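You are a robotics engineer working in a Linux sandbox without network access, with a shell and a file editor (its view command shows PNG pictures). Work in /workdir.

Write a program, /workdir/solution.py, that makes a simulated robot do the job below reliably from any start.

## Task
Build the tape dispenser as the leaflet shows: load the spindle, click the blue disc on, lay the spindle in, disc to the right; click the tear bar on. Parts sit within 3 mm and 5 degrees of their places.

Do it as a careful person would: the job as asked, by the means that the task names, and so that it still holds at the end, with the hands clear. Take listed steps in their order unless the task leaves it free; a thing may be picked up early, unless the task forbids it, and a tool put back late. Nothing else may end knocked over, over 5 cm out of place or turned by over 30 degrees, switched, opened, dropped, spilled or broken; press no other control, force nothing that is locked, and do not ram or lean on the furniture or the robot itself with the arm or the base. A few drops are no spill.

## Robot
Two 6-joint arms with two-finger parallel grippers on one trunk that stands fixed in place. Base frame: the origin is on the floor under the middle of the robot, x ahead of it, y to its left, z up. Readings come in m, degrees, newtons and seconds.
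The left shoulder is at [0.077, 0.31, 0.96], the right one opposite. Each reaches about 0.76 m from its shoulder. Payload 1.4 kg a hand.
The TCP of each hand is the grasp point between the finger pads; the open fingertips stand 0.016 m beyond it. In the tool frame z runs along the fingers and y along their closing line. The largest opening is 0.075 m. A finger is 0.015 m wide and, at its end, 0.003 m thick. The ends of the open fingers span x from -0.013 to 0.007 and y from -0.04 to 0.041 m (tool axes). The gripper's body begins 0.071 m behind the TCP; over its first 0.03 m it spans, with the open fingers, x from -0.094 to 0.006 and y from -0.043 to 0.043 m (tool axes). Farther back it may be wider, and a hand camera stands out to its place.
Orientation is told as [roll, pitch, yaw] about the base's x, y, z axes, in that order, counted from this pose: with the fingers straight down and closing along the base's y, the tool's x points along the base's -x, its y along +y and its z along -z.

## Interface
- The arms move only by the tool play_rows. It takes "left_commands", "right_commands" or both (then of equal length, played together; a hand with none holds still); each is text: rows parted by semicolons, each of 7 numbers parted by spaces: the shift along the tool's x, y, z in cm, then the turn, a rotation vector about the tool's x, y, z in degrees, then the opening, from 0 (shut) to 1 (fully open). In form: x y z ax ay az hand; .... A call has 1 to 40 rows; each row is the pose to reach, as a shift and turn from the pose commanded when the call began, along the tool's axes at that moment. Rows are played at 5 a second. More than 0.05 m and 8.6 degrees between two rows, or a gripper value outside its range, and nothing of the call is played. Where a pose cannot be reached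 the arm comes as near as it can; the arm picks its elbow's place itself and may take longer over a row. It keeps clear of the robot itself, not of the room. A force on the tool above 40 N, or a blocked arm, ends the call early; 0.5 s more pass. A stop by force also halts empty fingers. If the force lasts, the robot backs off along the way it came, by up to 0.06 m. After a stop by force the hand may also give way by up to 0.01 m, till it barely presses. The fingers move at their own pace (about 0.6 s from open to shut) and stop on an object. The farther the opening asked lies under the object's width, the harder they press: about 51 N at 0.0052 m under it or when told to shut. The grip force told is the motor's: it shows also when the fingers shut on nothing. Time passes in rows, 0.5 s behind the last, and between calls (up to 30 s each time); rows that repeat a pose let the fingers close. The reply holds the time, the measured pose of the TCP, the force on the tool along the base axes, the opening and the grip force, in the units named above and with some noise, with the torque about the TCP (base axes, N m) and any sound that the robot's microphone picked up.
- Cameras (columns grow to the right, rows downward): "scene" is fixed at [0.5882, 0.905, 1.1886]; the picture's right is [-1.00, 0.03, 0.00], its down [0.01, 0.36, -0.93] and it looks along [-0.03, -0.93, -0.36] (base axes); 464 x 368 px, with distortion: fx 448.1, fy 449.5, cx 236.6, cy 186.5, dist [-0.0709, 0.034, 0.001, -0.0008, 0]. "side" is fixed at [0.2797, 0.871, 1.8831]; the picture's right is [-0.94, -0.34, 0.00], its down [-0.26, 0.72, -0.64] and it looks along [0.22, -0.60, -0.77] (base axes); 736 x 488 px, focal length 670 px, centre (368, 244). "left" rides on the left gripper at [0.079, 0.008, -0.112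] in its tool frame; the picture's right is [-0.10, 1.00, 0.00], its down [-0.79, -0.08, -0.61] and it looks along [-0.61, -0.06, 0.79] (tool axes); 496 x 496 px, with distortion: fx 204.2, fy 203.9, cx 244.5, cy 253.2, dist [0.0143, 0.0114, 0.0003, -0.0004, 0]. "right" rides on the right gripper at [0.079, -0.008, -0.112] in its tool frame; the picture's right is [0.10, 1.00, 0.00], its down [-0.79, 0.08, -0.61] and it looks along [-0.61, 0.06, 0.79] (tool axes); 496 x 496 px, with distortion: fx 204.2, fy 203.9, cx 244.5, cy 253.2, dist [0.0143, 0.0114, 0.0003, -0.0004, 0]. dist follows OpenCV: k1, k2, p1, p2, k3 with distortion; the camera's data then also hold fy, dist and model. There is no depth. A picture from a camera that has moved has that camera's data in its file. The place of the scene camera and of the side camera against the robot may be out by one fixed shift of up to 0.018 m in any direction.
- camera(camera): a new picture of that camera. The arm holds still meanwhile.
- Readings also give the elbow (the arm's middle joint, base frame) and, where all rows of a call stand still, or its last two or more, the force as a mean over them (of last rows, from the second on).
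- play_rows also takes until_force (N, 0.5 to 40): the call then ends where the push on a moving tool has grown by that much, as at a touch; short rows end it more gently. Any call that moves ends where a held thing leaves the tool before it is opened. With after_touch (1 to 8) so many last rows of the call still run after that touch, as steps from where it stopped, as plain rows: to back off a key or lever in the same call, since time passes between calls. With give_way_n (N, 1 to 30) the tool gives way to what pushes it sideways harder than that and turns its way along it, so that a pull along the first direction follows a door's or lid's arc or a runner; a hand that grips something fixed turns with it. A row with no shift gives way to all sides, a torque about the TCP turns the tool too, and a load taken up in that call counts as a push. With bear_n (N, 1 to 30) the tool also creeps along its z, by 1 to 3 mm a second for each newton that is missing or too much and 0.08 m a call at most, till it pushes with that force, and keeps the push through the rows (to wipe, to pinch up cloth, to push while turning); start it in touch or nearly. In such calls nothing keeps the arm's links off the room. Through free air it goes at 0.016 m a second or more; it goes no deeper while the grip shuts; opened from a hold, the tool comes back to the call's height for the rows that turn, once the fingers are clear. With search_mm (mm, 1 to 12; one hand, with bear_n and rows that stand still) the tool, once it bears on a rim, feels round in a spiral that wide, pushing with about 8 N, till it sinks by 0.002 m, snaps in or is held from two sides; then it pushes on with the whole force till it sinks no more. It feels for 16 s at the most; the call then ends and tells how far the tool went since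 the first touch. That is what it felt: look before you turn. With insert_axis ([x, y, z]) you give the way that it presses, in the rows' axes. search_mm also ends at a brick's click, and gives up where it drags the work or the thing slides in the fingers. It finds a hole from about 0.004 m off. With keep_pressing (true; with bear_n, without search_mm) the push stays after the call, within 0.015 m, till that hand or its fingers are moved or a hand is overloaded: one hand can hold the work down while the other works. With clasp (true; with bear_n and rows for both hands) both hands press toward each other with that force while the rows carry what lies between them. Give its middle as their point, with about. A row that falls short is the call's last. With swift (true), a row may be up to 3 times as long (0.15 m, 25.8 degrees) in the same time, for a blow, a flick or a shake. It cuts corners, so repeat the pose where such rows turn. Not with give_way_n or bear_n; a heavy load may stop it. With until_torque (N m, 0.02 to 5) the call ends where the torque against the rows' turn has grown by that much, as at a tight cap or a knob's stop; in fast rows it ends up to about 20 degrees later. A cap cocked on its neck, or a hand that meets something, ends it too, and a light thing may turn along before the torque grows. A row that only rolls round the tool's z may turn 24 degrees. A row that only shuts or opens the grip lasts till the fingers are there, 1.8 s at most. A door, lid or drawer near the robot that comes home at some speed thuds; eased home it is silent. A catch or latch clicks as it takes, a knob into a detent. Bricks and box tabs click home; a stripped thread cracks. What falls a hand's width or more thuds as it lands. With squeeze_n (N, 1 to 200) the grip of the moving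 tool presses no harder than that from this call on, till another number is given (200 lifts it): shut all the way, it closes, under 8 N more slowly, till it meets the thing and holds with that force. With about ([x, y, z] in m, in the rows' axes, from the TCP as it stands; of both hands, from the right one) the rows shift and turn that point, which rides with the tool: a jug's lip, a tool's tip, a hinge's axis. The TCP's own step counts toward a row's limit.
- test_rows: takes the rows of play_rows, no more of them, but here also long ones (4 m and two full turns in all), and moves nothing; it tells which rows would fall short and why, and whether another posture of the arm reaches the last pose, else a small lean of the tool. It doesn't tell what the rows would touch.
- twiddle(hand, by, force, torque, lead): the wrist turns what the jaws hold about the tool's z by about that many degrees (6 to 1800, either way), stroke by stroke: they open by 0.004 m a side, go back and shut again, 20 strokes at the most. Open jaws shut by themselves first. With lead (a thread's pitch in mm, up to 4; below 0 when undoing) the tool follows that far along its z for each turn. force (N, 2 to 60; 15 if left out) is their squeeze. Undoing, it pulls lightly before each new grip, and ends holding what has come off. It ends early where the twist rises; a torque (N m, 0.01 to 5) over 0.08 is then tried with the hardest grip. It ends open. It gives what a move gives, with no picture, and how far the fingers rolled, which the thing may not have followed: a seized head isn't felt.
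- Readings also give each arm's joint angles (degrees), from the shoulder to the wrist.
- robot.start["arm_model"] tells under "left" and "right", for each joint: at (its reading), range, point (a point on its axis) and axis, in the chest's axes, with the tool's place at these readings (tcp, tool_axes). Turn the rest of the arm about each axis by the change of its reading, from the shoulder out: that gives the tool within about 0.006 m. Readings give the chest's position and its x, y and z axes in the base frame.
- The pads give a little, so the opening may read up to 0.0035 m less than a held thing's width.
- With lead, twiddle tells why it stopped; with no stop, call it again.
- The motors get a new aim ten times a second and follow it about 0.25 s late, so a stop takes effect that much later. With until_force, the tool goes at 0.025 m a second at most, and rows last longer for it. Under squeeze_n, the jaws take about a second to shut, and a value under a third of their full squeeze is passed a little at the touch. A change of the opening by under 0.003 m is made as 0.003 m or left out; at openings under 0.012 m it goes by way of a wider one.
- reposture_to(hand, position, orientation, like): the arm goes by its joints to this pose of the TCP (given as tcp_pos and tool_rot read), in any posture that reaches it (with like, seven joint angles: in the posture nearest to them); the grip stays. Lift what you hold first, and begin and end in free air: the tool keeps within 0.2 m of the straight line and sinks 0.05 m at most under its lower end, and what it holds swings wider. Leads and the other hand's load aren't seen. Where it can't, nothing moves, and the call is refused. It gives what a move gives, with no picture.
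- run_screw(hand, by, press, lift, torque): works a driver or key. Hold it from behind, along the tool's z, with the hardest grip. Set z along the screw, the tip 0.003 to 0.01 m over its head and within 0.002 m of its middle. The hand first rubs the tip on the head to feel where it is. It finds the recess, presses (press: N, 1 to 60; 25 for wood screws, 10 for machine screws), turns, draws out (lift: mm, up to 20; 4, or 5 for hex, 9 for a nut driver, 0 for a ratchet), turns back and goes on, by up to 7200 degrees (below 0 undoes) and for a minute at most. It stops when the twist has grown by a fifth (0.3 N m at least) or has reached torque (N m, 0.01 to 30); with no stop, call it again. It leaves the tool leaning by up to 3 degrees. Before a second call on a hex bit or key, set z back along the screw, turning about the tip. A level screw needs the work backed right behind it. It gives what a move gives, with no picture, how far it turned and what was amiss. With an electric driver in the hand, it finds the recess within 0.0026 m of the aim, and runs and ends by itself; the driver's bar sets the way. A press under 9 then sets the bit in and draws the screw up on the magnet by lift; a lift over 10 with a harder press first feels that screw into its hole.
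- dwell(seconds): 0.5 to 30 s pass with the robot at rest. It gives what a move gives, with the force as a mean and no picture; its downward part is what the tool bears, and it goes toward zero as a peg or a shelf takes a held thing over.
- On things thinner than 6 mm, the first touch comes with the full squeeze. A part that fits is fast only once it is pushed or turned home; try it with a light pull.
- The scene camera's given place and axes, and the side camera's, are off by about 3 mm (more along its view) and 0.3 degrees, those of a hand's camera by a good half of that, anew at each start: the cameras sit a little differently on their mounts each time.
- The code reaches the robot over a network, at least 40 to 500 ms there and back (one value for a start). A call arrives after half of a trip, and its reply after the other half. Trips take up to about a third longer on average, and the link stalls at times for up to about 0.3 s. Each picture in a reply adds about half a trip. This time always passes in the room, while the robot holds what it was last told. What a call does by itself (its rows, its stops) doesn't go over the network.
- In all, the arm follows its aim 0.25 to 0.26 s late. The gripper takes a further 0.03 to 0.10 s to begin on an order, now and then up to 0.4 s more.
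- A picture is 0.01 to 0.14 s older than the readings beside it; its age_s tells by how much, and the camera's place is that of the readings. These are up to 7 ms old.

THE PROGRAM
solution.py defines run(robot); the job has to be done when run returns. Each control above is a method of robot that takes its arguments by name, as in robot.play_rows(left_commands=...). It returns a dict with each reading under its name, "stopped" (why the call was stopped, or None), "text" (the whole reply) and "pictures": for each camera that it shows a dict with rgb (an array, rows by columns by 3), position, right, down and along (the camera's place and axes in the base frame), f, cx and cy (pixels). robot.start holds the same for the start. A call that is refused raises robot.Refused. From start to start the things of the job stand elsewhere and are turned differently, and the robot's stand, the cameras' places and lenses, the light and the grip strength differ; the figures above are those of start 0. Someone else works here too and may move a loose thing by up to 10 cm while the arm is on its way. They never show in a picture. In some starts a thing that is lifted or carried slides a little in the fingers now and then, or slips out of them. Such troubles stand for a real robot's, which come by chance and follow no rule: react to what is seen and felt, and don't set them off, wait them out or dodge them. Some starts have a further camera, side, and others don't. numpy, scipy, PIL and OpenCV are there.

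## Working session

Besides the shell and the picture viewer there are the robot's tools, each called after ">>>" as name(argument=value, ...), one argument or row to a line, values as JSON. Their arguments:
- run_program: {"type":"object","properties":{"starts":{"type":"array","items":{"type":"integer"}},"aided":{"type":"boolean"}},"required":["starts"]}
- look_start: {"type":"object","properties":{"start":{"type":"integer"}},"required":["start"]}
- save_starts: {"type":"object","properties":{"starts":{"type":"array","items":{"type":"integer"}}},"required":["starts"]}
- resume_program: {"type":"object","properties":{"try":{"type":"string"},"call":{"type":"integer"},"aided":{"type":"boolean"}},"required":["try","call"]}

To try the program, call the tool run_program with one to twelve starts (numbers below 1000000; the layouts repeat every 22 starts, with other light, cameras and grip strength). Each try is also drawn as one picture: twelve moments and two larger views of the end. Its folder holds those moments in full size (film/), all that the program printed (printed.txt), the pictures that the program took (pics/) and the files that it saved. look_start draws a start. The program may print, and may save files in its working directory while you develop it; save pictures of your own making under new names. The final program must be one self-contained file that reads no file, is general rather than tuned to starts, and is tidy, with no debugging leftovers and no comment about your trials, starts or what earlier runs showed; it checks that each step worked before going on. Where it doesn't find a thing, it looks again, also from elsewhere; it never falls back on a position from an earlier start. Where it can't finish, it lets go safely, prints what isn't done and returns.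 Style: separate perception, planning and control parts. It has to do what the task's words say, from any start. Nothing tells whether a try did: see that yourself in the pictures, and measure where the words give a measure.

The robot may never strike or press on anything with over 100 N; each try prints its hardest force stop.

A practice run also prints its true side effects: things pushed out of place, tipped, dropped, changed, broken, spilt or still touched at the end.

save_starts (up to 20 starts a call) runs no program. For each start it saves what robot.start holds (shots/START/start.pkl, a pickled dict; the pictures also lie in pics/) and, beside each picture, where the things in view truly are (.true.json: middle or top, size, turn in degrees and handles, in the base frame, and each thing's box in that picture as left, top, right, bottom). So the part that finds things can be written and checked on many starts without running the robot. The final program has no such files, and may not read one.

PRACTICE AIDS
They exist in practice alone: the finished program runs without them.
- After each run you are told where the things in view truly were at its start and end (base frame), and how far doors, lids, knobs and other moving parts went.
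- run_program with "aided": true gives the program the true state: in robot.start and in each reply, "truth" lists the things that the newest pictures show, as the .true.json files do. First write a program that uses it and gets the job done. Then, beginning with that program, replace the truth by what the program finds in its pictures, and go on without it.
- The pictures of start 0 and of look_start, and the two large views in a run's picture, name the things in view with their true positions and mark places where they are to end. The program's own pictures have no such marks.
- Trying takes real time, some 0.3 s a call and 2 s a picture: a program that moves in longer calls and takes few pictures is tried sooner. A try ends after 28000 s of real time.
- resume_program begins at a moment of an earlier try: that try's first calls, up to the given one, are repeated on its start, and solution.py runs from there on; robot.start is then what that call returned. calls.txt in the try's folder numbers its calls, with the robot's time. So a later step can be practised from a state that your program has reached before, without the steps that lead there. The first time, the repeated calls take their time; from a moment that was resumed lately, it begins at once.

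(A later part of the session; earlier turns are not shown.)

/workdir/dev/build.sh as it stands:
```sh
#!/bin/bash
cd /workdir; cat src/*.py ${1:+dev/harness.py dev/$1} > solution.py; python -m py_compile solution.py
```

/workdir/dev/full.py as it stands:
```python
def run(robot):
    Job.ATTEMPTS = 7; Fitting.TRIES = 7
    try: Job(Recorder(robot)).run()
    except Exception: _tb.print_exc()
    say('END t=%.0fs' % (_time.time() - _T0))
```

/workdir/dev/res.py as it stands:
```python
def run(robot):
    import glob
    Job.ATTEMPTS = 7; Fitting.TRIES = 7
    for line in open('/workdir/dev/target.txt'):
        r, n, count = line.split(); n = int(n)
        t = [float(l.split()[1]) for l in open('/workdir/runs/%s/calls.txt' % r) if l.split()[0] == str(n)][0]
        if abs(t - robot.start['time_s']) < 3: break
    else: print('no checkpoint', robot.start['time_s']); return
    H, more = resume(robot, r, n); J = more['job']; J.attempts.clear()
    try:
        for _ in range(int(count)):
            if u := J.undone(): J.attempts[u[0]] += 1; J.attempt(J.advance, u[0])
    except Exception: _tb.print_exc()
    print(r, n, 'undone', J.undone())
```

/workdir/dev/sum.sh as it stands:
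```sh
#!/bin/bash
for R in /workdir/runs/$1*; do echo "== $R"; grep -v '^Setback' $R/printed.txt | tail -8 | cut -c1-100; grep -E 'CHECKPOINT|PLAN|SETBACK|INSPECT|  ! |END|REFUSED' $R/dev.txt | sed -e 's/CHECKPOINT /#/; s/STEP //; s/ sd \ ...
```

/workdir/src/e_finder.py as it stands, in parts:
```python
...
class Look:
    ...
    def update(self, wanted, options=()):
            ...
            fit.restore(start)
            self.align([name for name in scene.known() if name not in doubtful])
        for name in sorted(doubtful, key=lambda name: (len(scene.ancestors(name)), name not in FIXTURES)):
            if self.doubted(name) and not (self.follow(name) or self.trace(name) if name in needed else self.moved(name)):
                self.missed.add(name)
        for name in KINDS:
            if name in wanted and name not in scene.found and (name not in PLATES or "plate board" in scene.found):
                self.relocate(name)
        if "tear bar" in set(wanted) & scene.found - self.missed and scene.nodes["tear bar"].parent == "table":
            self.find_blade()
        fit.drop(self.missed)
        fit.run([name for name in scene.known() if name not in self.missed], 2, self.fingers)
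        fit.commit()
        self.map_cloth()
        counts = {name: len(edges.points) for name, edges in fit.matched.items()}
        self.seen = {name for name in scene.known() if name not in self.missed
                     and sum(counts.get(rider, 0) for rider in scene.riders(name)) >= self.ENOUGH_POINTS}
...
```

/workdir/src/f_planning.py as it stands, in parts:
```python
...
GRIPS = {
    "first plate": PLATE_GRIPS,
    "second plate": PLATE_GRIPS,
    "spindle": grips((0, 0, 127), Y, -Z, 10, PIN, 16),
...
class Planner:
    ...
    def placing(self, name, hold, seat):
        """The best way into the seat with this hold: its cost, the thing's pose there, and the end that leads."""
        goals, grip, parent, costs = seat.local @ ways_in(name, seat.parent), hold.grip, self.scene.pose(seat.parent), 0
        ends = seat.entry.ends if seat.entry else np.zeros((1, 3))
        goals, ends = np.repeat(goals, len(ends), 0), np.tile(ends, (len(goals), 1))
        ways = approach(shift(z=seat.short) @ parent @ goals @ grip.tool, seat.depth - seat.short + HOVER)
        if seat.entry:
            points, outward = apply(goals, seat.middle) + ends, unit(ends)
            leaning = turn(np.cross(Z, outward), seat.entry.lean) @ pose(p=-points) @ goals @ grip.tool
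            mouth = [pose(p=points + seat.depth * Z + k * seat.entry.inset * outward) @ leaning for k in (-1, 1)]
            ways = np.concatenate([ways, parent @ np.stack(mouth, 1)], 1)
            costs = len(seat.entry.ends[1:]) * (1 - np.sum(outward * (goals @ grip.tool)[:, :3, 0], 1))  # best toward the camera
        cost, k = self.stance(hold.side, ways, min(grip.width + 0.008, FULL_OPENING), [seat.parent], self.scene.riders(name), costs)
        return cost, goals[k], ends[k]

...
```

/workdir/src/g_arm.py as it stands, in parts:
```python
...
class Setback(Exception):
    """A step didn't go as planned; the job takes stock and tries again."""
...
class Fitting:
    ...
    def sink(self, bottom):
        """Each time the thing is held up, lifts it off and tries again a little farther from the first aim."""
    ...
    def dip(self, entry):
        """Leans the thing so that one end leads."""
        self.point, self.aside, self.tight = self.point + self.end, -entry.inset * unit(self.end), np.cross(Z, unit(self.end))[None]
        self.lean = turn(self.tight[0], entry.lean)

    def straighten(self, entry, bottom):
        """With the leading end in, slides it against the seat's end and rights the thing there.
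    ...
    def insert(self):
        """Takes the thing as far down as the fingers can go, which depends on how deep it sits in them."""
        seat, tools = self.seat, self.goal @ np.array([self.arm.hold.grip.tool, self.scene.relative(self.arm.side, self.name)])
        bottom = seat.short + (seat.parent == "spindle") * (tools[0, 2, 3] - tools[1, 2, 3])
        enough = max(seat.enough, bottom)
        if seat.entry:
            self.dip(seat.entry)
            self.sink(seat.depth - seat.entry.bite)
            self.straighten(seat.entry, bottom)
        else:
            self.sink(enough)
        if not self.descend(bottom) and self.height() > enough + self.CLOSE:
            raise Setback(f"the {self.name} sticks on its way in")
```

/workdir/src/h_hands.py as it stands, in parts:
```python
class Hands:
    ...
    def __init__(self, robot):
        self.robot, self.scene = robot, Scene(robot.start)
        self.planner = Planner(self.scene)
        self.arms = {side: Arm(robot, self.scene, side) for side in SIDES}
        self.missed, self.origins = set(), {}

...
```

```bash
cd /workdir; for r in $(ls runs | tail -3); do echo == $r; cat runs/$r/printed.txt | tail -5; cut -c1-130 runs/$r/dev.txt | sed 's/second plate//; s/first plate//; s/ look r [0-9.]*s//' | head -32; done
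```

```text
== 031_start24
030_start24 90 undone ['right slot', 'red roll', 'spacer', 'yellow roll', 'boss', 'notches', 'ridge']
CHECKPOINT 90 STEP left slot #0 t=218s
PLAN  right cost 2.5 pitch 30 w 8 
 92 base 173/0.88  36/0.88  true-est [-1.6  0.3 -2.3] low 798 tilt 4/1
 92   seen off [ 0.5 -2.1 42. ] rot [-0.1  0.6 -0.3] F [0.8 1.5 1.1]
 95 base 194/0.88  40/0.79  true-est [-1.2 -0.6 -1.3] low 780 tilt 16/13
 95   seen off [ 7.4 -2.2 22. ] rot [ -0.5 -12.7   0.1] F [1.4 2.1 4. ]
 98 base 188/0.88  37/0.82  true-est [-1.5 -0.2 -1.1] low 780 tilt 15/11
 98   seen off [ 5.9  2.4 22.3] rot [  0.4 -11.   -0.1] F [3.1 4.6 2. ]
101 base 189/0.88  38/0.82  true-est [-1.4 -0.2 -1.2] low 780 tilt 15/11
101   seen off [ 5.7  2.2 22.5] rot [  0.6 -11.    0. ] F [-0.7 -1.4 -0.2]
102   go 16.5 off [ 3.5 -0.1 16.4] rot [ -0.3 -10.8   0.1] F [-0.2 -0.   1.7]
103   go 10.4 off [ 3.4 -0.7  9.8] rot [ -0.2 -10.9   0.2] F [0.6 1.9 1. ]
104 base 210/0.87  25/0.84  true-est [-2.7 -0.2 -1.7] low 767 tilt 15/13
104   seen off [ 6.3 -0.5 10.5] rot [ -0.1 -12.9   0.2] F [0.6 1.9 1. ]
105   go 9.5 off [ 0.9  0.4 10.3] rot [  0.1 -12.2  -0.2] F [ 4.5  3.9 -2.5]
106   go 9.3 off [-1.   0.3 10.9] rot [ 0.2 -8.1 -0.1] F [-3.5 -5.6  0.9]
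107   go 9.9 off [-1.7 -0.2 11.6] rot [-0.  -4.  -0.3] F [-4.  -5.3  0.2]
108   go 10.5 off [-1.7 -0.3 11.3] rot [-0.1 -0.9 -0.1] F [-4.4 -6.  -0.3]
109 base 185/0.89  27/0.85  true-est [-3.9 -0.6 -2.1] low 768 tilt 3/1
109   seen off [-1.1 -0.2 12.8] rot [-0.1 -0.5 -0.4] F [-4.4 -6.  -0.3]
110   go 6.8 off [-0.4 -0.1  5.9] rot [-0.  -0.1  0.2] F [-1.7 -1.1  1.8]
111   go 0.5 off [-0.6 -0.4  6. ] rot [-0.1 -0.   0.2] F [-4.3 -4.7  8.2]
112 base 184/0.89  21/0.84  true-est [-3.7 -0.7 -1.9] low 762 tilt 3/0
112   seen off [-0.8  0.   5.6] rot [ 0.  -0.1  0.3] F [-4.3 -4.7  8.2]
116  48/0.70  true-est [-3.6  0.3  1.1] low 762 tilt 0/1
INSPECT  [-0.1 -0.1  0.6] 1
== 032_start43
030_start43 110 undone ['red roll', 'spacer', 'yellow roll', 'boss', 'notches', 'ridge']
CHECKPOINT 110 STEP right slot #0 t=275s
PLAN  right cost 2.5 pitch 20 w 8 
112 base 237/0.82  66/0.85  true-est [ 8.   6.9 -2.2] low 795 tilt 1/1
112   seen off [-1.8 -1.7 36.3] rot [-0.1  0.6  0. ] F [ 1.8  1.2 -1.2]
115 base 257/0.73  67/0.81  true-est [ 8.4  7.6 -1.9] low 779 tilt 13/12
115   seen off [ 5.7  1.  20.2] rot [  0.  -11.7  -0. ] F [ 5.8  4.5 -0.8]
118 base 254/0.73  66/0.79  true-est [ 7.8  7.6 -1.6] low 783 tilt 13/10
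118   seen off [ 6.2 -0.  24.3] rot [  0.  -10.6   0.2] F [-4.4 -4.  -0.5]
119   go 18.3 off [ 4.5 -0.1 18.4] rot [  0.1 -10.9   0.1] F [ 4.8  3.7 -1.3]
120   go 12.4 off [ 4.1 -0.3 11.4] rot [ -0.  -10.9   0.1] F [-3.  -3.1  0.8]
121 base 257/0.69  66/0.68  true-est [ 8.2  6.8 -2.4] low 771 tilt 13/11
121   seen off [ 4.3  0.2 12.1] rot [ -0.1 -11.   -0.1] F [-3.  -3.1  0.8]
122   go 11.1 off [ 0.   0.9 12.9] rot [ -0.2 -12.   -0.2] F [ 6.3  4.6 -1.5]
123   go 11.9 off [-1.3  1.2 12.5] rot [ 0.2 -8.  -0.3] F [-5.4 -3.9 -0.3]
124   go 11.5 off [-1.5  1.  11. ] rot [ 0.  -4.   0.1] F [-0.1 -0.6  0.2]
125   go 10.0 off [-1.7  0.9  9.9] rot [ 0.  -0.8  0. ] F [-6.4 -4.8 -0.8]
126 base 248/0.74  56/0.81  true-est [ 7.5  7.6 -2.4] low 769 tilt 3/1
126   seen off [-1.7  0.2 10.7] rot [ 0.  -0.9 -0.1] F [-6.4 -4.8 -0.8]
127   go 4.7 off [-0.9 -0.1  5.3] rot [-0.2  0.1 -0.1] F [-7.2 -4.6 -0.5]
128   go 0.5 off [-1.4  0.1  4.2] rot [-0.   0.   0.2] F [2.7 2.5 8.3]
129 base 269/0.74  28/0.82  true-est [ 7.1  7.6 -2.8] low 762 tilt 2/0
129   seen off [-0.7 -0.1  4.1] rot [ 0.1 -0.4  0.4] F [2.7 2.5 8.3]
133  90/0.73  true-est [7.8 7.  0.3] low 762 tilt 0/1
INSPECT  [-0.   0.2 -0. ] 1
== 033_start22
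030_start22 168 undone ['ridge']
CHECKPOINT 168 STEP yellow roll #0 t=432s
PLAN yellow roll left cost 5.3 pitch 20 w 10 
172 look l 1.3s yellow roll 186/0.66  true-est [-3.6 12.   1.2] low 745 tilt 15/15
174 look l 0.9s yellow roll 194/0.68  true-est [-3.6 12.1  1.2] low 745 tilt 15/15
179 look l 1.3s yellow roll 184/0.63  true-est [-3.3 12.6  1.4] low 747 tilt 16/16
181 look l 1.4s yellow roll 219/0.62  true-est [-3.5 12.2  1.1] low 792 tilt 16/16
185 look l 1.7s spindle 234/0.54 yellow roll 229/0.62  true-est [ 0.1 10.3  0.6] low 893 tilt 1/1
185   seen off [ 0.6  2.8 52.9] rot [-0.2  0.5 -0.3] F [-0.   0.7  1.2]
187 look l 1.9s spindle 176/0.53 yellow roll 223/0.64  true-est [ 0.4 10.1  0.7] low 870 tilt 1/1
187   seen off [-0.2  0.3 30.1] rot [ 0.  -0.1  0. ] F [-0.1  0.9  0.9]
188   go 24.1 off [ 0.2 -0.2 24.6] rot [-0.1 -0.3  0.1] F [-0.6 -0.   1.4]
189   go 18.6 off [-0.4 -0.  18.6] rot [-0.1  0.1  0. ] F [-0.4 -0.3  1.4]
190 look l 1.6s spindle 127/0.62 yellow roll 185/0.63  true-est [ 0.5 10.1  1.4] low 859 tilt 1/1
190   seen off [-0.1  0.2 18.5] rot [-0.   0.3  0.1] F [-0.4 -0.3  1.4]
194 look l 1.7s yellow roll 177/0.70  true-est [-0.1  9.4  0.3] low 841 tilt 0/0
INSPECT yellow roll [-0.5  0.5  0.7] 0 sp 9
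CHECKPOINT 194 STEP boss #0 t=502s
PLAN disc right cost 3.6 pitch 40 w 42 
198 disc 98/0.79  true-est [ 7.2 10.2  1. ] low 766 tilt 0/0
200 disc 105/0.76  true-est [ 6.6 10.   1.2] low 766 tilt 0/0
204 disc 105/0.69  true-est [6.9 9.8 1. ] low 766 tilt 0/0
206 disc 105/0.76  true-est [ 7.7 10.4  0.6] low 813 tilt 0/0
209 spindle 318/0.65 disc 105/0.71  true-est [0.2 9.8 0.4] low 930 tilt 1/0
209   seen off [ 0.6 -1.5 64.8] rot [-0.5  0.2  0.2] F [-5.1 -6.8 -2.4]
211 spindle 281/0.65 disc 105/0.72  true-est [-0.4  9.5  0.5] low 903 tilt 0/1
211   seen off [-1.6  0.2 37.2] rot [0.1 0.2 0.2] F [4.8 6.7 0.5]
213 spindle 294/0.66 disc 105/0.71  true-est [ 0.2  9.9 -0.3] low 910 tilt 0/0
213   seen off [-0.3  0.5 44.2] rot [ 0.1 -0.2  0.1] F [-4.6 -6.5 -1.6]
214   go 38.2 off [ 1.8 -0.  38.2] rot [ 0.1 -0.3 -0.2] F [-4.2 -5.  -1.2]
215   go 32.2 off [ 0.2  0.2 30.2] rot [0.1 0.1 0.1] F [1.9 2.6 1.2]
216   go 24.2 off [ 0.3  0.3 24.7] rot [ 0.2 -0.1  0.1] F [0.5 0.6 1.8]
217   go 18.7 off [ 0.3  0.3 19.3] rot [0.2 0.  0.1] F [-0.4 -0.6  1.4]
```

```bash
cd /workdir; awk '/CHECKPOINT 255/,/END/' runs/030_start38/dev.txt | cut -c1-130 | sed 's/tear bar//; s/ look [rl] [0-9.]*s//' | head -64; echo; dev/sum.sh 030_start34 150 | grep -i -A1 moved;  awk '/STEP ridge #0/,/STEP ridge #2/' runs/030_start34/dev.txt | cut -c1-130 | sed 's/tear bar//' | head -20
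```

```text
CHECKPOINT 255 STEP ridge #0 t=1025s
PLAN  left cost 6.4 pitch 20 w 70 
257  70/0.70  true-est [0.5 1.7 1.4] low 750 tilt 11/11
259  82/0.70  true-est [0.4 1.6 1.2] low 750 tilt 11/11
263  66/0.61  true-est [1.1 0.3 0.4] low 750 tilt 11/11
265  66/0.72  true-est [-0.   0.7  0.4] low 796 tilt 11/11
269 base 337/0.74  64/0.69  true-est [ 0.9 -0.3  2.1] low 873 tilt 1/1
269   seen off [ 1.   1.2 36.1] rot [ 0.  -1.4  0.4] F [ 0.1 -0.5  0.9]
272 base 319/0.75  64/0.71  true-est [ 0.9 -0.2  2. ] low 849 tilt 10/10
272   seen off [ 0.7  4.5 13.4] rot [-9.9 -0.2  0.1] F [ 2.6 -1.3  0.3]
273   go 7.4 off [-0.7  4.4  8.5] rot [-9.9 -0.1  0.3] F [-0.6 -0.2  2. ]
274   go 2.5 off [-0.   4.5  2.9] rot [-10.    0.   -0.4] F [-0.1 -0.2  1.8]
275 base 369/0.71  65/0.68  true-est [ 0.4 -0.8  1.6] low 840 tilt 10/10
275   seen off [0.3 4.8 4.1] rot [-9.9  0.1 -0.5] F [-0.1 -0.2  1.8]
276   go 3.1 off [0.4 1.9 3.7] rot [-8.9 -0.1  0.7] F [-0.8  0.6  1.2]
277   go 1.5 off [-0.3  2.8  6.1] rot [-3.5 -0.1  0.8] F [-5.5  4.5  4.2]
278   go 1.5 off [ 0.1  3.  11.9] rot [ 1.6 -0.3  0.6] F [-5.9  5.  11.3]
279 base 355/0.67  64/0.64  true-est [ 0.7 -0.3  1.8] low 847 tilt 1/1
279   seen off [ 0.7  3.1 10.7] rot [ 1.3 -0.8  0.8] F [-5.9  5.  11.3]
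280   go 4.7 off [0.9 0.9 9.6] rot [ 0.3 -0.5 -0.2] F [-2.4  1.7  6. ]
281 base 369/0.68  64/0.65  true-est [ 1.  -0.2  1.4] low 847 tilt 1/0
281   seen off [ 1.3  3.1 10. ] rot [ 0.3 -0.3 -0.2] F [-2.4  1.7  6. ]
SETBACK the  sticks on its way in
CHECKPOINT 283 STEP ridge #1 t=1134s
PLAN  left cost 3.1 pitch 20 w 70 
285 base 326/0.74  64/0.69  true-est [ 0.4 -1.2  2.4] low 872 tilt 1/1
285   seen off [ 0.1  1.5 35.1] rot [-0.2  0.5  0.3] F [0.1 0.1 1.4]
287 base 326/0.73  64/0.71  true-est [ 1.1 -0.8  2.6] low 847 tilt 10/10
287   seen off [-0.2  3.6 11.5] rot [-9.4  0.1 -0.4] F [ 5.3 -2.7 -0. ]
288   go 5.5 off [-0.9  3.5  5.5] rot [-10.1   0.    0.4] F [ 0.2 -0.3  1.3]
289   go 1.5 off [-0.6  4.3  0.8] rot [-10.2   0.1  -0.1] F [-0.3 -0.5  1.8]
290 base 334/0.69  67/0.65  true-est [ 0.7 -0.4  1.8] low 837 tilt 11/11
290   seen off [-0.   4.1  2. ] rot [-10.2  -0.   -0.1] F [-0.3 -0.5  1.8]
291   go 1.5 off [-0.   3.8  1.5] rot [-8.5 -0.2  0.6] F [-5.1  3.   0.8]
292   go 1.5 off [-0.3  4.   6.4] rot [-3.2 -0.3  0.7] F [-4.9  5.   6.4]
293   go 1.5 off [-0.3  4.1 12.4] rot [ 1.8 -0.1  0.5] F [-5.1  5.8 12.6]
294 base 370/0.69  64/0.65  true-est [ 0.7 -0.6  1.7] low 847 tilt 1/1
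294   seen off [ 0.4  4.3 10.9] rot [ 1.7 -0.5  0.6] F [-5.1  5.8 12.6]
295   go 4.9 off [ 0.1  1.7 10.8] rot [ 0.3 -0.3 -0.2] F [ 0.2  1.5 11.1]
296 base 343/0.68  63/0.68  true-est [ 0.2 -0.7  1.5] low 847 tilt 1/0
296   seen off [ 0.8  4.2 10. ] rot [ 0.2 -0.3 -0. ] F [ 0.2  1.5 11.1]
SETBACK the  sticks on its way in
CHECKPOINT 298 STEP ridge #2 t=1208s
PLAN  left cost 5.0 pitch 20 w 70 
300 base 310/0.74  64/0.70  true-est [ 0.9 -0.8  2.3] low 870 tilt 1/1
300   seen off [-0.6 -1.4 34.2] rot [-0.4  0.3  0.4] F [-0.2  0.4  1.4]
303 base 313/0.72  64/0.70  true-est [ 1.  -1.1  2.1] low 848 tilt 11/11
303   seen off [ 0.3  4.9 12.6] rot [-10.1  -0.    0.4] F [ 1.7 -1.1 -0.7]
304   go 6.6 off [-0.5  3.9  6.9] rot [-10.2   0.1  -0. ] F [-1.5  0.9  1.3]
305   go 1.5 off [-0.4  8.5  1.2] rot [-8.9 -0.   0.3] F [-0.   0.5  1.5]
306 base 375/0.69  66/0.67  true-est [ 0.6 -1.1  2.3] low 838 tilt 9/9
306   seen off [0.  8.3 2.2] rot [-8.9  0.   0.1] F [-0.   0.5  1.5]
307   go 1.5 off [ 0.  -0.7  1.9] rot [-9.3 -0.1 -0.1] F [-3.2  3.3  1.6]
308   go 1.5 off [0.  1.  2.7] rot [-3.9  0.2  0.4] F [-2.   0.8  0.5]
309   go 1.5 off [-0.2  0.6  2.9] rot [ 1.2 -0.1  0.4] F [-5.1  3.2  1.1]
310 base 373/0.65  66/0.69  true-est [ 0.9 -0.6  1.9] low 839 tilt 1/1
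310   seen off [0.2 0.2 2.8] rot [ 1.  -0.6  0.5] F [-5.1  3.2  1.1]
   ! 311 {'heard': 'snap'}
311 move l at [463.8  98.1 860.1] miss [ 0.6 -0.2 -2.7 -0.2 -0.5 -0.1] F [-6.2  0.3 12.4] w 69.2
316   
319   
END t=1296s

#254 ridge #0 | tear bar right 9.7 p10w18 via table [450. -310. 0.] | SETBACK the tear bar has moved | 
#260 ridge #1 | tear bar right 21.0 p90w70 via table [315.2 -335. 9. ] | SETBACK the tear bar has moved | 
#265 ridge #2 | tear bar right 10.2 p10w18 via table [400. -310. 0.] | I tear bar [-0. 0.3 -0.7] 2 | 
CHECKPOINT 254 STEP ridge #0 t=989s
PLAN  right cost 9.7 pitch 10 w 18 via table [ 450. -310.    0.]
258 look r 1.9s  70/0.55  true-est [ 4.9 17.3 -0.7] low 750 tilt 10/90
SETBACK the  has moved
CHECKPOINT 260 STEP ridge #1 t=1022s
PLAN  right cost 21.0 pitch 90 w 70 via table [ 315.2 -335.     9. ]
263 look r 1.5s  70/0.80  true-est [ 5.5 15.8  2.2] low 750 tilt 10/9
SETBACK the  has moved
CHECKPOINT 265 STEP ridge #2 t=1051s
```

```bash
cd /workdir; awk '/CHECKPOINT 157/,/END/' runs/030_start24/dev.txt | cut -c1-130 | sed 's/second plate//; s/ look [rl] [0-9.]*s//' | head -24; echo; awk '/CHECKPOINT 196/,/END/' runs/030_start43/dev.txt | cut -c1-130 | sed 's/first plate//; s/ look [rl] [0-9.]*s//' | head -40
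```

```text
CHECKPOINT 157 STEP left slot #5 t=650s
PLAN  right cost 4.6 pitch 30 w 8 via table [275.  15.   0.]
161  39/0.89  true-est [-1.6 -2.3 -2.8] low 793 tilt 7/0
161   seen off [-1.5 -1.8 49.3] rot [-0.2 -0.1 -0.4] F [-0.9  0.3  1.7]
163  38/0.89  true-est [-0.9 -2.7 -2.6] low 772 tilt 7/1
163   seen off [ 0.9 -1.7 28. ] rot [ 0.6 -0.2 -0.4] F [-0.3  0.6  1.3]
164   go 22.0 off [ 2.1  1.3 22.7] rot [ 0.2 -0.2 -0.1] F [ 0.5 -0.4  1.5]
165   go 16.7 off [ 0.7  0.1 15.3] rot [-0.3  0.   0. ] F [-1.8 -2.3  0.8]
166   go 9.3 off [0.7 0.  9.3] rot [-0.1 -0.1  0. ] F [-0.1 -0.5  1.5]
167   go 4.5 off [-1.1 -0.8  6.1] rot [-0.1  0.2  0.1] F [ 0.3 -0.7  5.4]
168  40/0.81  true-est [-1.1 -3.  -2.7] low 750 tilt 6/1
168   seen off [-1.3 -1.3  5. ] rot [-0.4  0.4  0. ] F [ 0.3 -0.7  5.4]
169   go -1.0 off [-1.6  0.6  6.9] rot [ 0.2  0.5 -0.2] F [-1.5 -2.7 15.1]
170  41/0.83  true-est [-1.5 -2.7 -2.4] low 750 tilt 5/1
170   seen off [-1.1 -0.9  4.8] rot [-0.8  0.7 -0.5] F [-1.5 -2.7 15.1]
174  77/0.34  true-est [11.4 -2.2 -4.8] low 749 tilt 23/8
INSPECT  [0.4 0.1 2.4] 7
CHECKPOINT 174 STEP left slot #6 t=716s
PLAN  left cost 1.7 pitch 5 w 8 
178  102/0.34  true-est [ 9.  -4.6 -0.1] low 749 tilt 23/11
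180  111/0.16 MISSED {'second plate'} true-est [ 9.1 -4.6  0. ] low 749 tilt 23/11
SETBACK the  isn't where it was
END t=749s

CHECKPOINT 196 STEP right slot #6 t=720s
PLAN  left cost 1.5 pitch 30 w 8 
201  50/0.86  true-est [ 8.7  3.7 -0.7] low 750 tilt 0/0
203  57/0.83  true-est [ 8.7  3.8 -0.4] low 750 tilt 0/0
207  70/0.80  true-est [8.6 3.  0.5] low 750 tilt 0/1
209  58/0.83  true-est [ 8.5  3.1 -0.1] low 798 tilt 1/1
214 base 246/0.79  51/0.86  true-est [10.1  8.9 -3.3] low 795 tilt 7/2
214   seen off [ 2.   0.3 39.9] rot [ 0.6 -2.4 -0.1] F [ 7.3 -5.1 -0.7]
216 base 259/0.74  56/0.76  true-est [ 9.9  8.8 -3. ] low 780 tilt 16/12
216   seen off [ 4.8  0.8 22.8] rot [  0.  -12.2  -0.3] F [ 4.2 -3.3 -0.2]
217   go 16.8 off [ 5.1  0.5 16.8] rot [ -0.1 -12.2  -0.3] F [-0.2  0.   1.1]
218   go 10.8 off [ 5.1 -0.2 12.1] rot [ -0.1 -12.2  -0.3] F [-0.2  0.9  1.2]
219   go 8.0 off [ 4.9 -0.1  8.8] rot [  0.  -12.1  -0.1] F [-1.7  0.7  1.8]
220 base 274/0.72  48/0.72  true-est [ 9.8  8.6 -2.7] low 766 tilt 16/12
220   seen off [ 4.3 -0.1  9.7] rot [ -0.2 -11.7  -0. ] F [-1.7  0.7  1.8]
221   go 8.7 off [-1.2 -0.3  8.9] rot [ -0.  -12.6   0.3] F [ 5.8 -4.1 -0.9]
222   go 6.2 off [-1.9  0.4 12.5] rot [ 0.1 -7.   0.1] F [-8.   4.2  6.6]
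223   go 3.7 off [-1.8  1.  18.6] rot [ 0.6 -1.4 -0.3] F [-9.6  2.8 15.6]
224 base 262/0.74  58/0.78  true-est [ 8.6  9.  -3.8] low 774 tilt 6/3
224   seen off [ 0.1 -0.1 19.6] rot [ 0.7 -3.2 -0.3] F [-9.6  2.8 15.6]
225   go 13.6 off [ 0.4  0.6 20.6] rot [ 0.2 -0.8 -0.1] F [-8.1  3.8  7.5]
226 base 262/0.75  58/0.87  true-est [ 9.2  8.5 -2.7] low 776 tilt 4/1
226   seen off [-0.8 -0.1 20.4] rot [ 0.3 -0.1 -0.1] F [-8.1  3.8  7.5]
SETBACK the  sticks on its way in
232  48/0.82  true-est [-0.9  4.6 -6.2] low 792 tilt 8/2
232   seen off [ 2.4  0.1 50.9] rot [ 0.8 -2.2 -0. ] F [-0.3 -0.1  1.1]
234  51/0.87  true-est [-0.5  4.1 -5.9] low 770 tilt 6/1
234   seen off [ 0.9  0.3 27.7] rot [ 0.4 -0.8  0.1] F [-1.9 -0.6  1. ]
235   go 21.7 off [ 0.5  0.5 22. ] rot [ 0.1 -0.1 -0.1] F [-3.1 -2.1  0.3]
236   go 16.0 off [-1.   0.  16.1] rot [-0.1  0.2 -0.1] F [-0.9 -0.1  1.7]
237   go 10.1 off [-0.3  0.4 10.6] rot [-0.   0.1 -0.1] F [-0.5  0.5  1.8]
238   go 4.6 off [-1.1  0.   8.1] rot [-0.1  0.3 -0.1] F [-1.9 -0.7  8.2]
239  52/0.82  true-est [ 0.7  4.9 -6.9] low 750 tilt 5/1
239   seen off [-2.3 -2.   7.6] rot [-0.1  0.5  0.2] F [-1.9 -0.7  8.2]
240   go 4.5 off [-1.3 -0.3  8.3] rot [-0.1  0.4  0.1] F [-4.1 -1.8  8.8]
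241  52/0.85  true-est [ 0.7  4.9 -7. ] low 750 tilt 5/1
241   seen off [-2.2 -1.9  7.7] rot [-0.1  0.5  0.3] F [-4.1 -1.8  8.8]
242   go 10.7 off [-0.6 -0.4 11.2] rot [-0.1  0.2  0.1] F [-0.2 -0.1 -3. ]
244  52/0.86  true-est [ 0.2  4.4 -6. ] low 753 tilt 5/0
244   seen off [-1.4 -2.4 10.8] rot [-0.   0.1 -0. ] F [ 3.5  1.8 -1.4]
```

```bash
cd /workdir; cat > /tmp/e.py <<'E'
import sys; sys.path.insert(0,"/workdir/dev"); from ed import *
sub('g', '''        if seat.entry:
            self.dip(seat.entry)
            self.sink(seat.depth - seat.entry.bite)
            self.straighten(seat.entry, bottom)
''', '''        if seat.entry:
            scale = (1, 0.7, 1.3)[self.hands.jams[self.name] % 3]
            entry = seat.entry._replace(lean=scale * seat.entry.lean, bite=scale * seat.entry.bite)
            self.dip(entry)
            self.sink(seat.depth - entry.bite)
            self.straighten(entry, bottom)
''')
sub('g', '''            raise Setback(f"the {self.name} sticks on its way in")''', '''            self.hands.jams[self.name] += 1
            raise Setback(f"the {self.name} sticks on its way in")''')
sub('h', '''        self.missed, self.origins = set(), {}''', '''        self.missed, self.origins, self.jams = set(), {}, Counter()''')
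E
python /tmp/e.py; dev/build.sh full.py
```

```text
(no output)
```

>>> run_program(
  starts=[33,47,50,52,54,57,58,59,61,62,63,45],
  aided=true,
)

```text
start 33: the program ran to its end; ended at 564 s after 310 calls; force stops 0; side effects: none; picture: runs/034_start33/film.png
truly, at the start (base frame, m): dispenser base middle [0.469, -0.09, 0.798], turned -86.0 degrees; side plate middle [0.485, -0.242, 0.804], turned -90.0 degrees; side plate middle [0.485, -0.298, 0.804], turned -90.0 degrees; tape spindle middle [0.391, 0.107, 0.827], turned -92.0 degrees; red tape roll middle [0.339, 0.271, 0.771], turned -163.0 degrees; yellow tape roll middle [0.539, 0.263, 0.776], turned 77.0 degrees; spacer ring middle [0.516, 0.103, 0.771], turned -92.0 degrees; blue end disc middle [0.395, -0.27, 0.773], turned -90.0 degrees; tear bar middle [0.289, -0.292, 0.764], turned 148.0 degrees; side plate board middle [0.415, -0.27, 0.762], turned -90.0 degrees; tape roll board middle [0.453, 0.165, 0.772], turned -92.0 degrees
truly, at the end (base frame, m): dispenser base middle [0.469, -0.09, 0.798], turned -86.0 degrees; side plate middle [0.507, -0.136, 0.808], turned -86.0 degrees; side plate middle [0.501, -0.039, 0.808], turned -86.0 degrees; tape spindle middle [0.505, -0.089, 0.837], turned -176.0 degrees; red tape roll middle [0.504, -0.071, 0.837], turned 4.0 degrees; yellow tape roll middle [0.506, -0.105, 0.837], turned -176.0 degrees; spacer ring middle [0.505, -0.088, 0.837], turned -176.0 degrees; blue end disc middle [0.507, -0.125, 0.837], turned -176.0 degrees; tear bar middle [0.381, -0.096, 0.846], turned -86.0 degrees; side plate board middle [0.415, -0.27, 0.762], turned -90.0 degrees
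The tape dispenser is built.

start 47: the program ran to its end; ended at 605 s after 327 calls; force stops 0; side effects: none; picture: runs/034_start47/film.png
truly, at the start (base frame, m): dispenser base middle [0.426, 0.026, 0.798], turned -69.0 degrees; side plate middle [0.435, -0.142, 0.804], turned -90.0 degrees; side plate middle [0.435, -0.198, 0.804], turned -90.0 degrees; tape spindle middle [0.34, 0.2, 0.827], turned -90.0 degrees; red tape roll middle [0.333, 0.392, 0.772], turned 26.0 degrees; yellow tape roll middle [0.465, 0.32, 0.778], turned -90.0 degrees; spacer ring middle [0.465, 0.2, 0.771], turned -90.0 degrees; blue end disc middle [0.345, -0.17, 0.773], turned -90.0 degrees; tear bar middle [0.259, -0.242, 0.765], turned -107.0 degrees; tape roll board middle [0.4, 0.26, 0.772], turned -90.0 degrees; side plate board middle [0.365, -0.17, 0.762], turned -90.0 degrees; tape dispenser leaflet middle [0.721, 0.177, 0.883], turned -84.0 degrees
truly, at the end (base frame, m): dispenser base middle [0.426, 0.026, 0.798], turned -69.0 degrees; side plate middle [0.477, -0.007, 0.808], turned -69.0 degrees; side plate middle [0.441, 0.084, 0.808], turned -69.0 degrees; tape spindle middle [0.459, 0.037, 0.838], turned -158.0 degrees; red tape roll middle [0.453, 0.053, 0.837], turned -158.0 degrees; yellow tape roll middle [0.465, 0.021, 0.837], turned -158.0 degrees; spacer ring middle [0.459, 0.037, 0.837], turned -158.0 degrees; blue end disc middle [0.473, 0.003, 0.838], turned -158.0 degrees; tear bar middle [0.344, -0.006, 0.846], turned -69.0 degrees; tape roll board middle [0.4, 0.26, 0.772], turned -90.0 degrees; side plate board middle [0.365, -0.17, 0.762], turned -90.0 degrees
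Setback: the second plate sticks on its way in
Setback: the second plate sticks on its way in
Setback: the red roll has moved
The tape dispenser is built.

start 50: the program ran to its end; ended at 843 s after 492 calls; force stops 0; side effects: none; picture: runs/034_start50/film.png
truly, at the start (base frame, m): dispenser base middle [0.543, -0.048, 0.798], turned -96.0 degrees; side plate middle [0.535, -0.192, 0.804], turned -90.0 degrees; side plate middle [0.535, -0.248, 0.804], turned -90.0 degrees; tape spindle middle [0.426, 0.159, 0.827], turned -94.0 degrees; red tape roll middle [0.35, 0.304, 0.768], turned -165.0 degrees; yellow tape roll middle [0.583, 0.319, 0.774], turned -80.0 degrees; spacer ring middle [0.55, 0.15, 0.771], turned -94.0 degrees; blue end disc middle [0.445, -0.22, 0.773], turned -90.0 degrees; tear bar middle [0.332, -0.269, 0.759], turned 92.0 degrees; tape roll board middle [0.489, 0.214, 0.772], turned -94.0 degrees; side plate board middle [0.465, -0.22, 0.762], turned -90.0 degrees
truly, at the end (base frame, m): dispenser base middle [0.543, -0.048, 0.798], turned -96.0 degrees; side plate middle [0.573, -0.1, 0.808], turned -96.0 degrees; side plate middle [0.582, -0.003, 0.808], turned -96.0 degrees; tape spindle middle [0.577, -0.052, 0.837], turned 175.0 degrees; red tape roll middle [0.579, -0.035, 0.837], turned -5.0 degrees; yellow tape roll middle [0.576, -0.068, 0.837], turned 175.0 degrees; spacer ring middle [0.578, -0.052, 0.837], turned 175.0 degrees; blue end disc middle [0.574, -0.088, 0.837], turned 175.0 degrees; tear bar middle [0.351, -0.459, 0.757], turned 150.0 degrees; side plate board middle [0.465, -0.22, 0.762], turned -90.0 degrees
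Setback: the tear bar has moved
Setback: the tear bar sticks on its way in
Setback: the tear bar doesn't go in
Setback: the tear bar doesn't go in
Setback: the tear bar doesn't go in
Setback: the tear bar sticks on its way in
Not done: click the tear bar on

start 52: the program ran to its end; ended at 722 s after 403 calls; force stops 0; side effects: none; picture: runs/034_start52/film.png
truly, at the start (base frame, m): dispenser base middle [0.555, -0.135, 0.798], turned 90.0 degrees; side plate middle [0.535, -0.292, 0.804], turned -90.0 degrees; side plate middle [0.535, -0.348, 0.804], turned -90.0 degrees; tape spindle middle [0.367, 0.007, 0.819], turned 53.0 degrees; red tape roll middle [0.415, 0.197, 0.775], turned -5.0 degrees; yellow tape roll middle [0.582, 0.227, 0.774], turned 97.0 degrees; spacer ring middle [0.565, 0.05, 0.771], turned -90.0 degrees; blue end disc middle [0.445, -0.32, 0.773], turned -90.0 degrees; tear bar middle [0.359, -0.415, 0.759], turned -171.0 degrees; side plate board middle [0.465, -0.32, 0.762], turned -90.0 degrees; tape roll board middle [0.5, 0.11, 0.772], turned -90.0 degrees
truly, at the end (base frame, m): dispenser base middle [0.554, -0.135, 0.798], turned 90.0 degrees; side plate middle [0.52, -0.183, 0.808], turned -89.0 degrees; side plate middle [0.519, -0.085, 0.809], turned -90.0 degrees; tape spindle middle [0.519, -0.133, 0.838], turned 1.0 degrees; red tape roll middle [0.519, -0.15, 0.837], turned 0.0 degrees; yellow tape roll middle [0.519, -0.116, 0.837], turned 1.0 degrees; spacer ring middle [0.519, -0.133, 0.837], turned -179.0 degrees; blue end disc middle [0.519, -0.096, 0.838], turned 0.0 degrees; tear bar middle [0.642, -0.134, 0.846], turned -90.0 degrees; side plate board middle [0.465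, -0.32, 0.762], turned -90.0 degrees
truly, parts that move: perfume bottle trigger turns from 0 (shut) to 16 (open) degrees: -0 at the start, -0 to -0 on the way, -0 at the end
Setback: the tear bar doesn't go in
The tape dispenser is built.

start 54: the program ran to its end; ended at 581 s after 325 calls; force stops 0; side effects: none; picture: runs/034_start54/film.png
truly, at the start (base frame, m): dispenser base middle [0.44, -0.03, 0.798], turned -90.0 degrees; side plate middle [0.435, -0.192, 0.804], turned -90.0 degrees; side plate middle [0.435, -0.248, 0.804], turned -90.0 degrees; tape spindle middle [0.296, 0.099, 0.827], turned 86.0 degrees; red tape roll middle [0.295, 0.227, 0.774], turned 92.0 degrees; yellow tape roll middle [0.463, 0.366, 0.767], turned 20.0 degrees; spacer ring middle [0.465, 0.15, 0.771], turned -90.0 degrees; blue end disc middle [0.345, -0.248, 0.773], turned 176.0 degrees; tear bar middle [0.344, -0.15, 0.765], turned 72.0 degrees; tape roll board middle [0.4, 0.21, 0.772], turned -90.0 degrees; side plate board middle [0.365, -0.22, 0.762], turned -90.0 degrees
truly, at the end (base frame, m): dispenser base middle [0.44, -0.03, 0.798], turned -90.0 degrees; side plate middle [0.475, -0.079, 0.808], turned -90.0 degrees; side plate middle [0.475, 0.019, 0.808], turned -90.0 degrees; tape spindle middle [0.475, -0.031, 0.837], turned 0.0 degrees; red tape roll middle [0.475, -0.013, 0.837], turned 0.0 degrees; yellow tape roll middle [0.475, -0.047, 0.837], turned -180.0 degrees; spacer ring middle [0.475, -0.03, 0.837], turned -180.0 degrees; blue end disc middle [0.475, -0.067, 0.837], turned 0.0 degrees; tear bar middle [0.352, -0.03, 0.846], turned 90.0 degrees; tape roll board middle [0.4, 0.21, 0.772], turned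 -90.0 degrees; side plate board middle [0.365, -0.22, 0.762], turned -90.0 degrees
The tape dispenser is built.

start 57: the program ran to its end; ended at 733 s after 507 calls; force stops 0; side effects: td side1 is still touched; picture: runs/034_start57/film.png
truly, at the start (base frame, m): dispenser base middle [0.528, 0.022, 0.798], turned -109.0 degrees; side plate middle [0.535, -0.142, 0.804], turned -90.0 degrees; side plate middle [0.535, -0.198, 0.804], turned -90.0 degrees; tape spindle middle [0.44, 0.2, 0.827], turned -90.0 degrees; red tape roll middle [0.36, 0.328, 0.768], turned -134.0 degrees; yellow tape roll middle [0.517, 0.352, 0.774], turned 58.0 degrees; spacer ring middle [0.565, 0.2, 0.771], turned -90.0 degrees; blue end disc middle [0.445, -0.17, 0.773], turned -90.0 degrees; tear bar middle [0.347, -0.208, 0.765], turned 168.0 degrees; side plate board middle [0.465, -0.17, 0.762], turned -90.0 degrees; tape roll board middle [0.5, 0.26, 0.772], turned -90.0 degrees
truly, at the end (base frame, m): dispenser base middle [0.529, 0.022, 0.798], turned -109.0 degrees; side plate middle [0.535, -0.142, 0.804], turned -90.0 degrees; side plate middle [0.317, -0.134, 0.849], turned 179.0 degrees; tape spindle middle [0.44, 0.2, 0.827], turned -90.0 degrees; red tape roll middle [0.36, 0.328, 0.768], turned -134.0 degrees; yellow tape roll middle [0.517, 0.352, 0.774], turned 58.0 degrees; spacer ring middle [0.565, 0.2, 0.771], turned -90.0 degrees; blue end disc middle [0.445, -0.17, 0.773], turned -90.0 degrees; tear bar middle [0.347, -0.208, 0.765], turned 168.0 degrees; side plate board middle [0.465, -0.17, 0.762], turned -90.0 degrees; tape roll board middle [0.5, 0.26, 0.772], turned -90.0 degrees
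Setback: the second plate doesn't go in
Setback: the second plate doesn't go in
Setback: the second plate doesn't go in
Setback: the second plate doesn't go in
Setback: the second plate doesn't go in
Setback: the second plate doesn't go in
Setback: the second plate doesn't go in
Setback: the second plate doesn't go in
Not done: stand a side plate in the left slot; stand a side plate in the right slot; put the red roll on the spindle; put the spacer on the spindle; put the yellow roll on the spindle; click the blue disc on; lay the spindle in, disc to the right; click the tear bar on

start 58: the program ran to its end; ended at 507 s after 297 calls; force stops 0; side effects: none; picture: runs/034_start58/film.png
truly, at the start (base frame, m): dispenser base middle [0.452, -0.024, 0.798], turned -83.0 degrees; side plate middle [0.485, -0.192, 0.804], turned -90.0 degrees; side plate middle [0.485, -0.248, 0.804], turned -90.0 degrees; tape spindle middle [0.39, 0.15, 0.827], turned -90.0 degrees; red tape roll middle [0.359, 0.317, 0.771], turned 44.0 degrees; yellow tape roll middle [0.512, 0.34, 0.772], turned -163.0 degrees; spacer ring middle [0.515, 0.15, 0.771], turned -90.0 degrees; blue end disc middle [0.378, -0.283, 0.768], turned -7.0 degrees; tear bar middle [0.325, -0.178, 0.765], turned -94.0 degrees; side plate board middle [0.415, -0.22, 0.762], turned -90.0 degrees; tape roll board middle [0.45, 0.21, 0.772], turned -90.0 degrees
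truly, at the end (base frame, m): dispenser base middle [0.452, -0.024, 0.798], turned -83.0 degrees; side plate middle [0.493, -0.068, 0.808], turned -83.0 degrees; side plate middle [0.481, 0.029, 0.808], turned -83.0 degrees; tape spindle middle [0.487, -0.02, 0.837], turned -173.0 degrees; red tape roll middle [0.485, -0.003, 0.837], turned -173.0 degrees; yellow tape roll middle [0.489, -0.037, 0.837], turned 7.0 degrees; spacer ring middle [0.487, -0.02, 0.837], turned -173.0 degrees; blue end disc middle [0.492, -0.057, 0.837], turned 7.0 degrees; tear bar middle [0.365, -0.035, 0.846], turned -82.0 degrees; side plate board middle [0.415, -0.22, 0.762], turned -90.0 degrees; tape roll board middle [0.45, 0.21, 0.772], turned -90.0 degrees
The tape dispenser is built.

start 59: the program ran to its end; ended at 929 s after 484 calls; force stops 0; side effects: none; picture: runs/034_start59/film.png
truly, at the start (base frame, m): dispenser base middle [0.457, -0.067, 0.798], turned 95.0 degrees; side plate middle [0.478, -0.236, 0.804], turned -89.0 degrees; side plate middle [0.479, -0.292, 0.804], turned -89.0 degrees; tape spindle middle [0.336, 0.085, 0.827], turned -113.0 degrees; red tape roll middle [0.305, 0.239, 0.768], turned -147.0 degrees; yellow tape roll middle [0.471, 0.251, 0.774], turned 173.0 degrees; spacer ring middle [0.509, 0.099, 0.771], turned -92.0 degrees; blue end disc middle [0.388, -0.266, 0.773], turned -89.0 degrees; tear bar middle [0.302, -0.347, 0.765], turned 78.0 degrees; tape roll board middle [0.446, 0.161, 0.772], turned -92.0 degrees; side plate board middle [0.408, -0.265, 0.762], turned -89.0 degrees
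truly, at the end (base frame, m): dispenser base middle [0.457, -0.067, 0.798], turned 95.0 degrees; side plate middle [0.417, -0.021, 0.808], turned -85.0 degrees; side plate middle [0.426, -0.119, 0.808], turned -84.0 degrees; tape spindle middle [0.421, -0.069, 0.837], turned 5.0 degrees; red tape roll middle [0.423, -0.086, 0.837], turned 5.0 degrees; yellow tape roll middle [0.42, -0.052, 0.837], turned 5.0 degrees; spacer ring middle [0.421, -0.069, 0.837], turned 5.0 degrees; blue end disc middle [0.418, -0.032, 0.837], turned -175.0 degrees; tear bar middle [0.544, -0.058, 0.846], turned 95.0 degrees; side plate board middle [0.408, -0.265, 0.762], turned -89.0 degrees
Setback: the first plate doesn't go in
Setback: the left arm stopped: stopped in row 6 (left hand): the held thing left the tool; the commanded pose is now the measured one
Setback: the right arm stopped: stopped in row 8 (right hand): the held thing left the tool; the commanded pose is now the measured one
Setback: the tear bar has moved
The tape dispenser is built.

start 61: the program ran to its end; ended at 800 s after 455 calls; force stops 0; side effects: none; picture: runs/034_start61/film.png
truly, at the start (base frame, m): dispenser base middle [0.513, -0.044, 0.798], turned -92.0 degrees; side plate middle [0.485, -0.192, 0.804], turned -90.0 degrees; side plate middle [0.485, -0.248, 0.804], turned -90.0 degrees; tape spindle middle [0.336, 0.124, 0.827], turned 97.0 degrees; red tape roll middle [0.368, 0.361, 0.771], turned -88.0 degrees; yellow tape roll middle [0.514, 0.325, 0.773], turned -41.0 degrees; spacer ring middle [0.516, 0.151, 0.771], turned -92.0 degrees; blue end disc middle [0.395, -0.22, 0.773], turned -90.0 degrees; tear bar middle [0.316, -0.294, 0.765], turned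 -85.0 degrees; tape roll board middle [0.453, 0.213, 0.772], turned -92.0 degrees; side plate board middle [0.415, -0.22, 0.762], turned -90.0 degrees
truly, at the end (base frame, m): dispenser base middle [0.513, -0.044, 0.798], turned -92.0 degrees; side plate middle [0.546, -0.094, 0.808], turned -92.0 degrees; side plate middle [0.549, 0.004, 0.808], turned -92.0 degrees; tape spindle middle [0.547, -0.046, 0.837], turned -2.0 degrees; red tape roll middle [0.548, -0.028, 0.837], turned 178.0 degrees; yellow tape roll middle [0.546, -0.062, 0.837], turned 178.0 degrees; spacer ring middle [0.547, -0.045, 0.837], turned 178.0 degrees; blue end disc middle [0.546, -0.082, 0.837], turned 178.0 degrees; tear bar middle [0.425, -0.042, 0.846], turned -91.0 degrees; side plate board middle [0.415, -0.22, 0.762], turned -90.0 degrees; tape roll board middle [0.453, 0.214, 0.772], turned -92.0 degrees
Setback: the disc doesn't go in
Setback: the tear bar has moved
Setback: the tear bar isn't where it was
Setback: the tear bar has moved
Setback: the tear bar has moved
Setback: the tear bar has moved
The tape dispenser is built.

start 62: the program ran to its end; ended at 1028 s after 511 calls; force stops 0; side effects: none; picture: runs/034_start62/film.png
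truly, at the start (base frame, m): dispenser base middle [0.567, 0.003, 0.798], turned -96.0 degrees; side plate middle [0.535, -0.142, 0.804], turned -90.0 degrees; side plate middle [0.535, -0.198, 0.804], turned -90.0 degrees; tape spindle middle [0.421, 0.157, 0.827], turned 8.0 degrees; red tape roll middle [0.374, 0.28, 0.771], turned -95.0 degrees; yellow tape roll middle [0.553, 0.406, 0.771], turned 72.0 degrees; spacer ring middle [0.565, 0.2, 0.771], turned -90.0 degrees; blue end disc middle [0.445, -0.17, 0.773], turned -90.0 degrees; tear bar middle [0.369, -0.239, 0.765], turned 106.0 degrees; tape roll board middle [0.5, 0.26, 0.772], turned -90.0 degrees; side plate board middle [0.465, -0.17, 0.762], turned -90.0 degrees
truly, at the end (base frame, m): dispenser base middle [0.567, 0.003, 0.798], turned -96.0 degrees; side plate middle [0.597, -0.049, 0.808], turned -96.0 degrees; side plate middle [0.607, 0.048, 0.808], turned -96.0 degrees; tape spindle middle [0.602, -0.001, 0.837], turned -6.0 degrees; red tape roll middle [0.604, 0.017, 0.837], turned 174.0 degrees; yellow tape roll middle [0.601, -0.017, 0.837], turned -6.0 degrees; spacer ring middle [0.602, 0.0, 0.837], turned 174.0 degrees; blue end disc middle [0.598, -0.037, 0.837], turned 174.0 degrees; tear bar middle [0.48, 0.013, 0.846], turned 84.0 degrees; tape roll board middle [0.5, 0.26, 0.772], turned -90.0 degrees
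Setback: the second plate sticks on its way in
Setback: the second plate sticks on its way in
Setback: the second plate sticks on its way in
Setback: the first plate sticks on its way in
Setback: the first plate sticks on its way in
Setback: the first plate sticks on its way in
The tape dispenser is built.

start 63: the program ran to its end; ended at 624 s after 280 calls; force stops 0; side effects: none; picture: runs/034_start63/film.png
truly, at the start (base frame, m): dispenser base middle [0.475, -0.131, 0.798], turned -90.0 degrees; side plate middle [0.435, -0.292, 0.804], turned -90.0 degrees; side plate middle [0.435, -0.348, 0.804], turned -90.0 degrees; tape spindle middle [0.311, 0.054, 0.827], turned -92.0 degrees; red tape roll middle [0.309, 0.262, 0.771], turned 20.0 degrees; yellow tape roll middle [0.441, 0.169, 0.778], turned -92.0 degrees; spacer ring middle [0.436, 0.049, 0.771], turned -92.0 degrees; blue end disc middle [0.345, -0.32, 0.773], turned -90.0 degrees; tear bar middle [0.236, -0.319, 0.764], turned 145.0 degrees; tape roll board middle [0.373, 0.111, 0.772], turned -92.0 degrees; side plate board middle [0.365, -0.32, 0.762], turned -90.0 degrees
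truly, at the end (base frame, m): dispenser base middle [0.475, -0.131, 0.798], turned -90.0 degrees; side plate middle [0.51, -0.082, 0.808], turned -90.0 degrees; side plate middle [0.511, -0.179, 0.808], turned -90.0 degrees; tape spindle middle [0.51, -0.131, 0.837], turned -180.0 degrees; red tape roll middle [0.51, -0.114, 0.837], turned -180.0 degrees; yellow tape roll middle [0.511, -0.148, 0.837], turned -180.0 degrees; spacer ring middle [0.51, -0.131, 0.837], turned -180.0 degrees; blue end disc middle [0.511, -0.168, 0.837], turned -180.0 degrees; tear bar middle [0.387, -0.131, 0.846], turned 90.0 degrees; side plate board middle [0.365, -0.32, 0.762], turned -90.0 degrees
The tape dispenser is built.

start 45: the program ran to its end; ended at 683 s after 402 calls; force stops 0; side effects: none; picture: runs/034_start45/film.png
truly, at the start (base frame, m): dispenser base middle [0.532, 0.041, 0.798], turned 86.0 degrees; side plate middle [0.485, -0.142, 0.804], turned -90.0 degrees; side plate middle [0.485, -0.198, 0.804], turned -90.0 degrees; tape spindle middle [0.327, 0.158, 0.827], turned -8.0 degrees; red tape roll middle [0.301, 0.324, 0.768], turned 173.0 degrees; yellow tape roll middle [0.471, 0.353, 0.774], turned -166.0 degrees; spacer ring middle [0.498, 0.199, 0.771], turned -94.0 degrees; blue end disc middle [0.395, -0.17, 0.773], turned -90.0 degrees; tear bar middle [0.302, -0.148, 0.765], turned -118.0 degrees; tape roll board middle [0.437, 0.263, 0.772], turned -94.0 degrees; side plate board middle [0.415, -0.17, 0.762], turned -90.0 degrees
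truly, at the end (base frame, m): dispenser base middle [0.532, 0.041, 0.798], turned 86.0 degrees; side plate middle [0.501, 0.092, 0.808], turned -94.0 degrees; side plate middle [0.493, -0.005, 0.808], turned -95.0 degrees; tape spindle middle [0.497, 0.044, 0.837], turned 176.0 degrees; red tape roll middle [0.496, 0.027, 0.837], turned -4.0 degrees; yellow tape roll middle [0.498, 0.061, 0.837], turned 176.0 degrees; spacer ring middle [0.497, 0.044, 0.837], turned -4.0 degrees; blue end disc middle [0.5, 0.081, 0.837], turned -4.0 degrees; tear bar middle [0.62, 0.034, 0.846], turned -94.0 degrees; tape roll board middle [0.438, 0.263, 0.772], turned -94.0 degrees
Setback: the first plate sticks on its way in
Setback: the first plate sticks on its way in
The tape dispenser is built.
```

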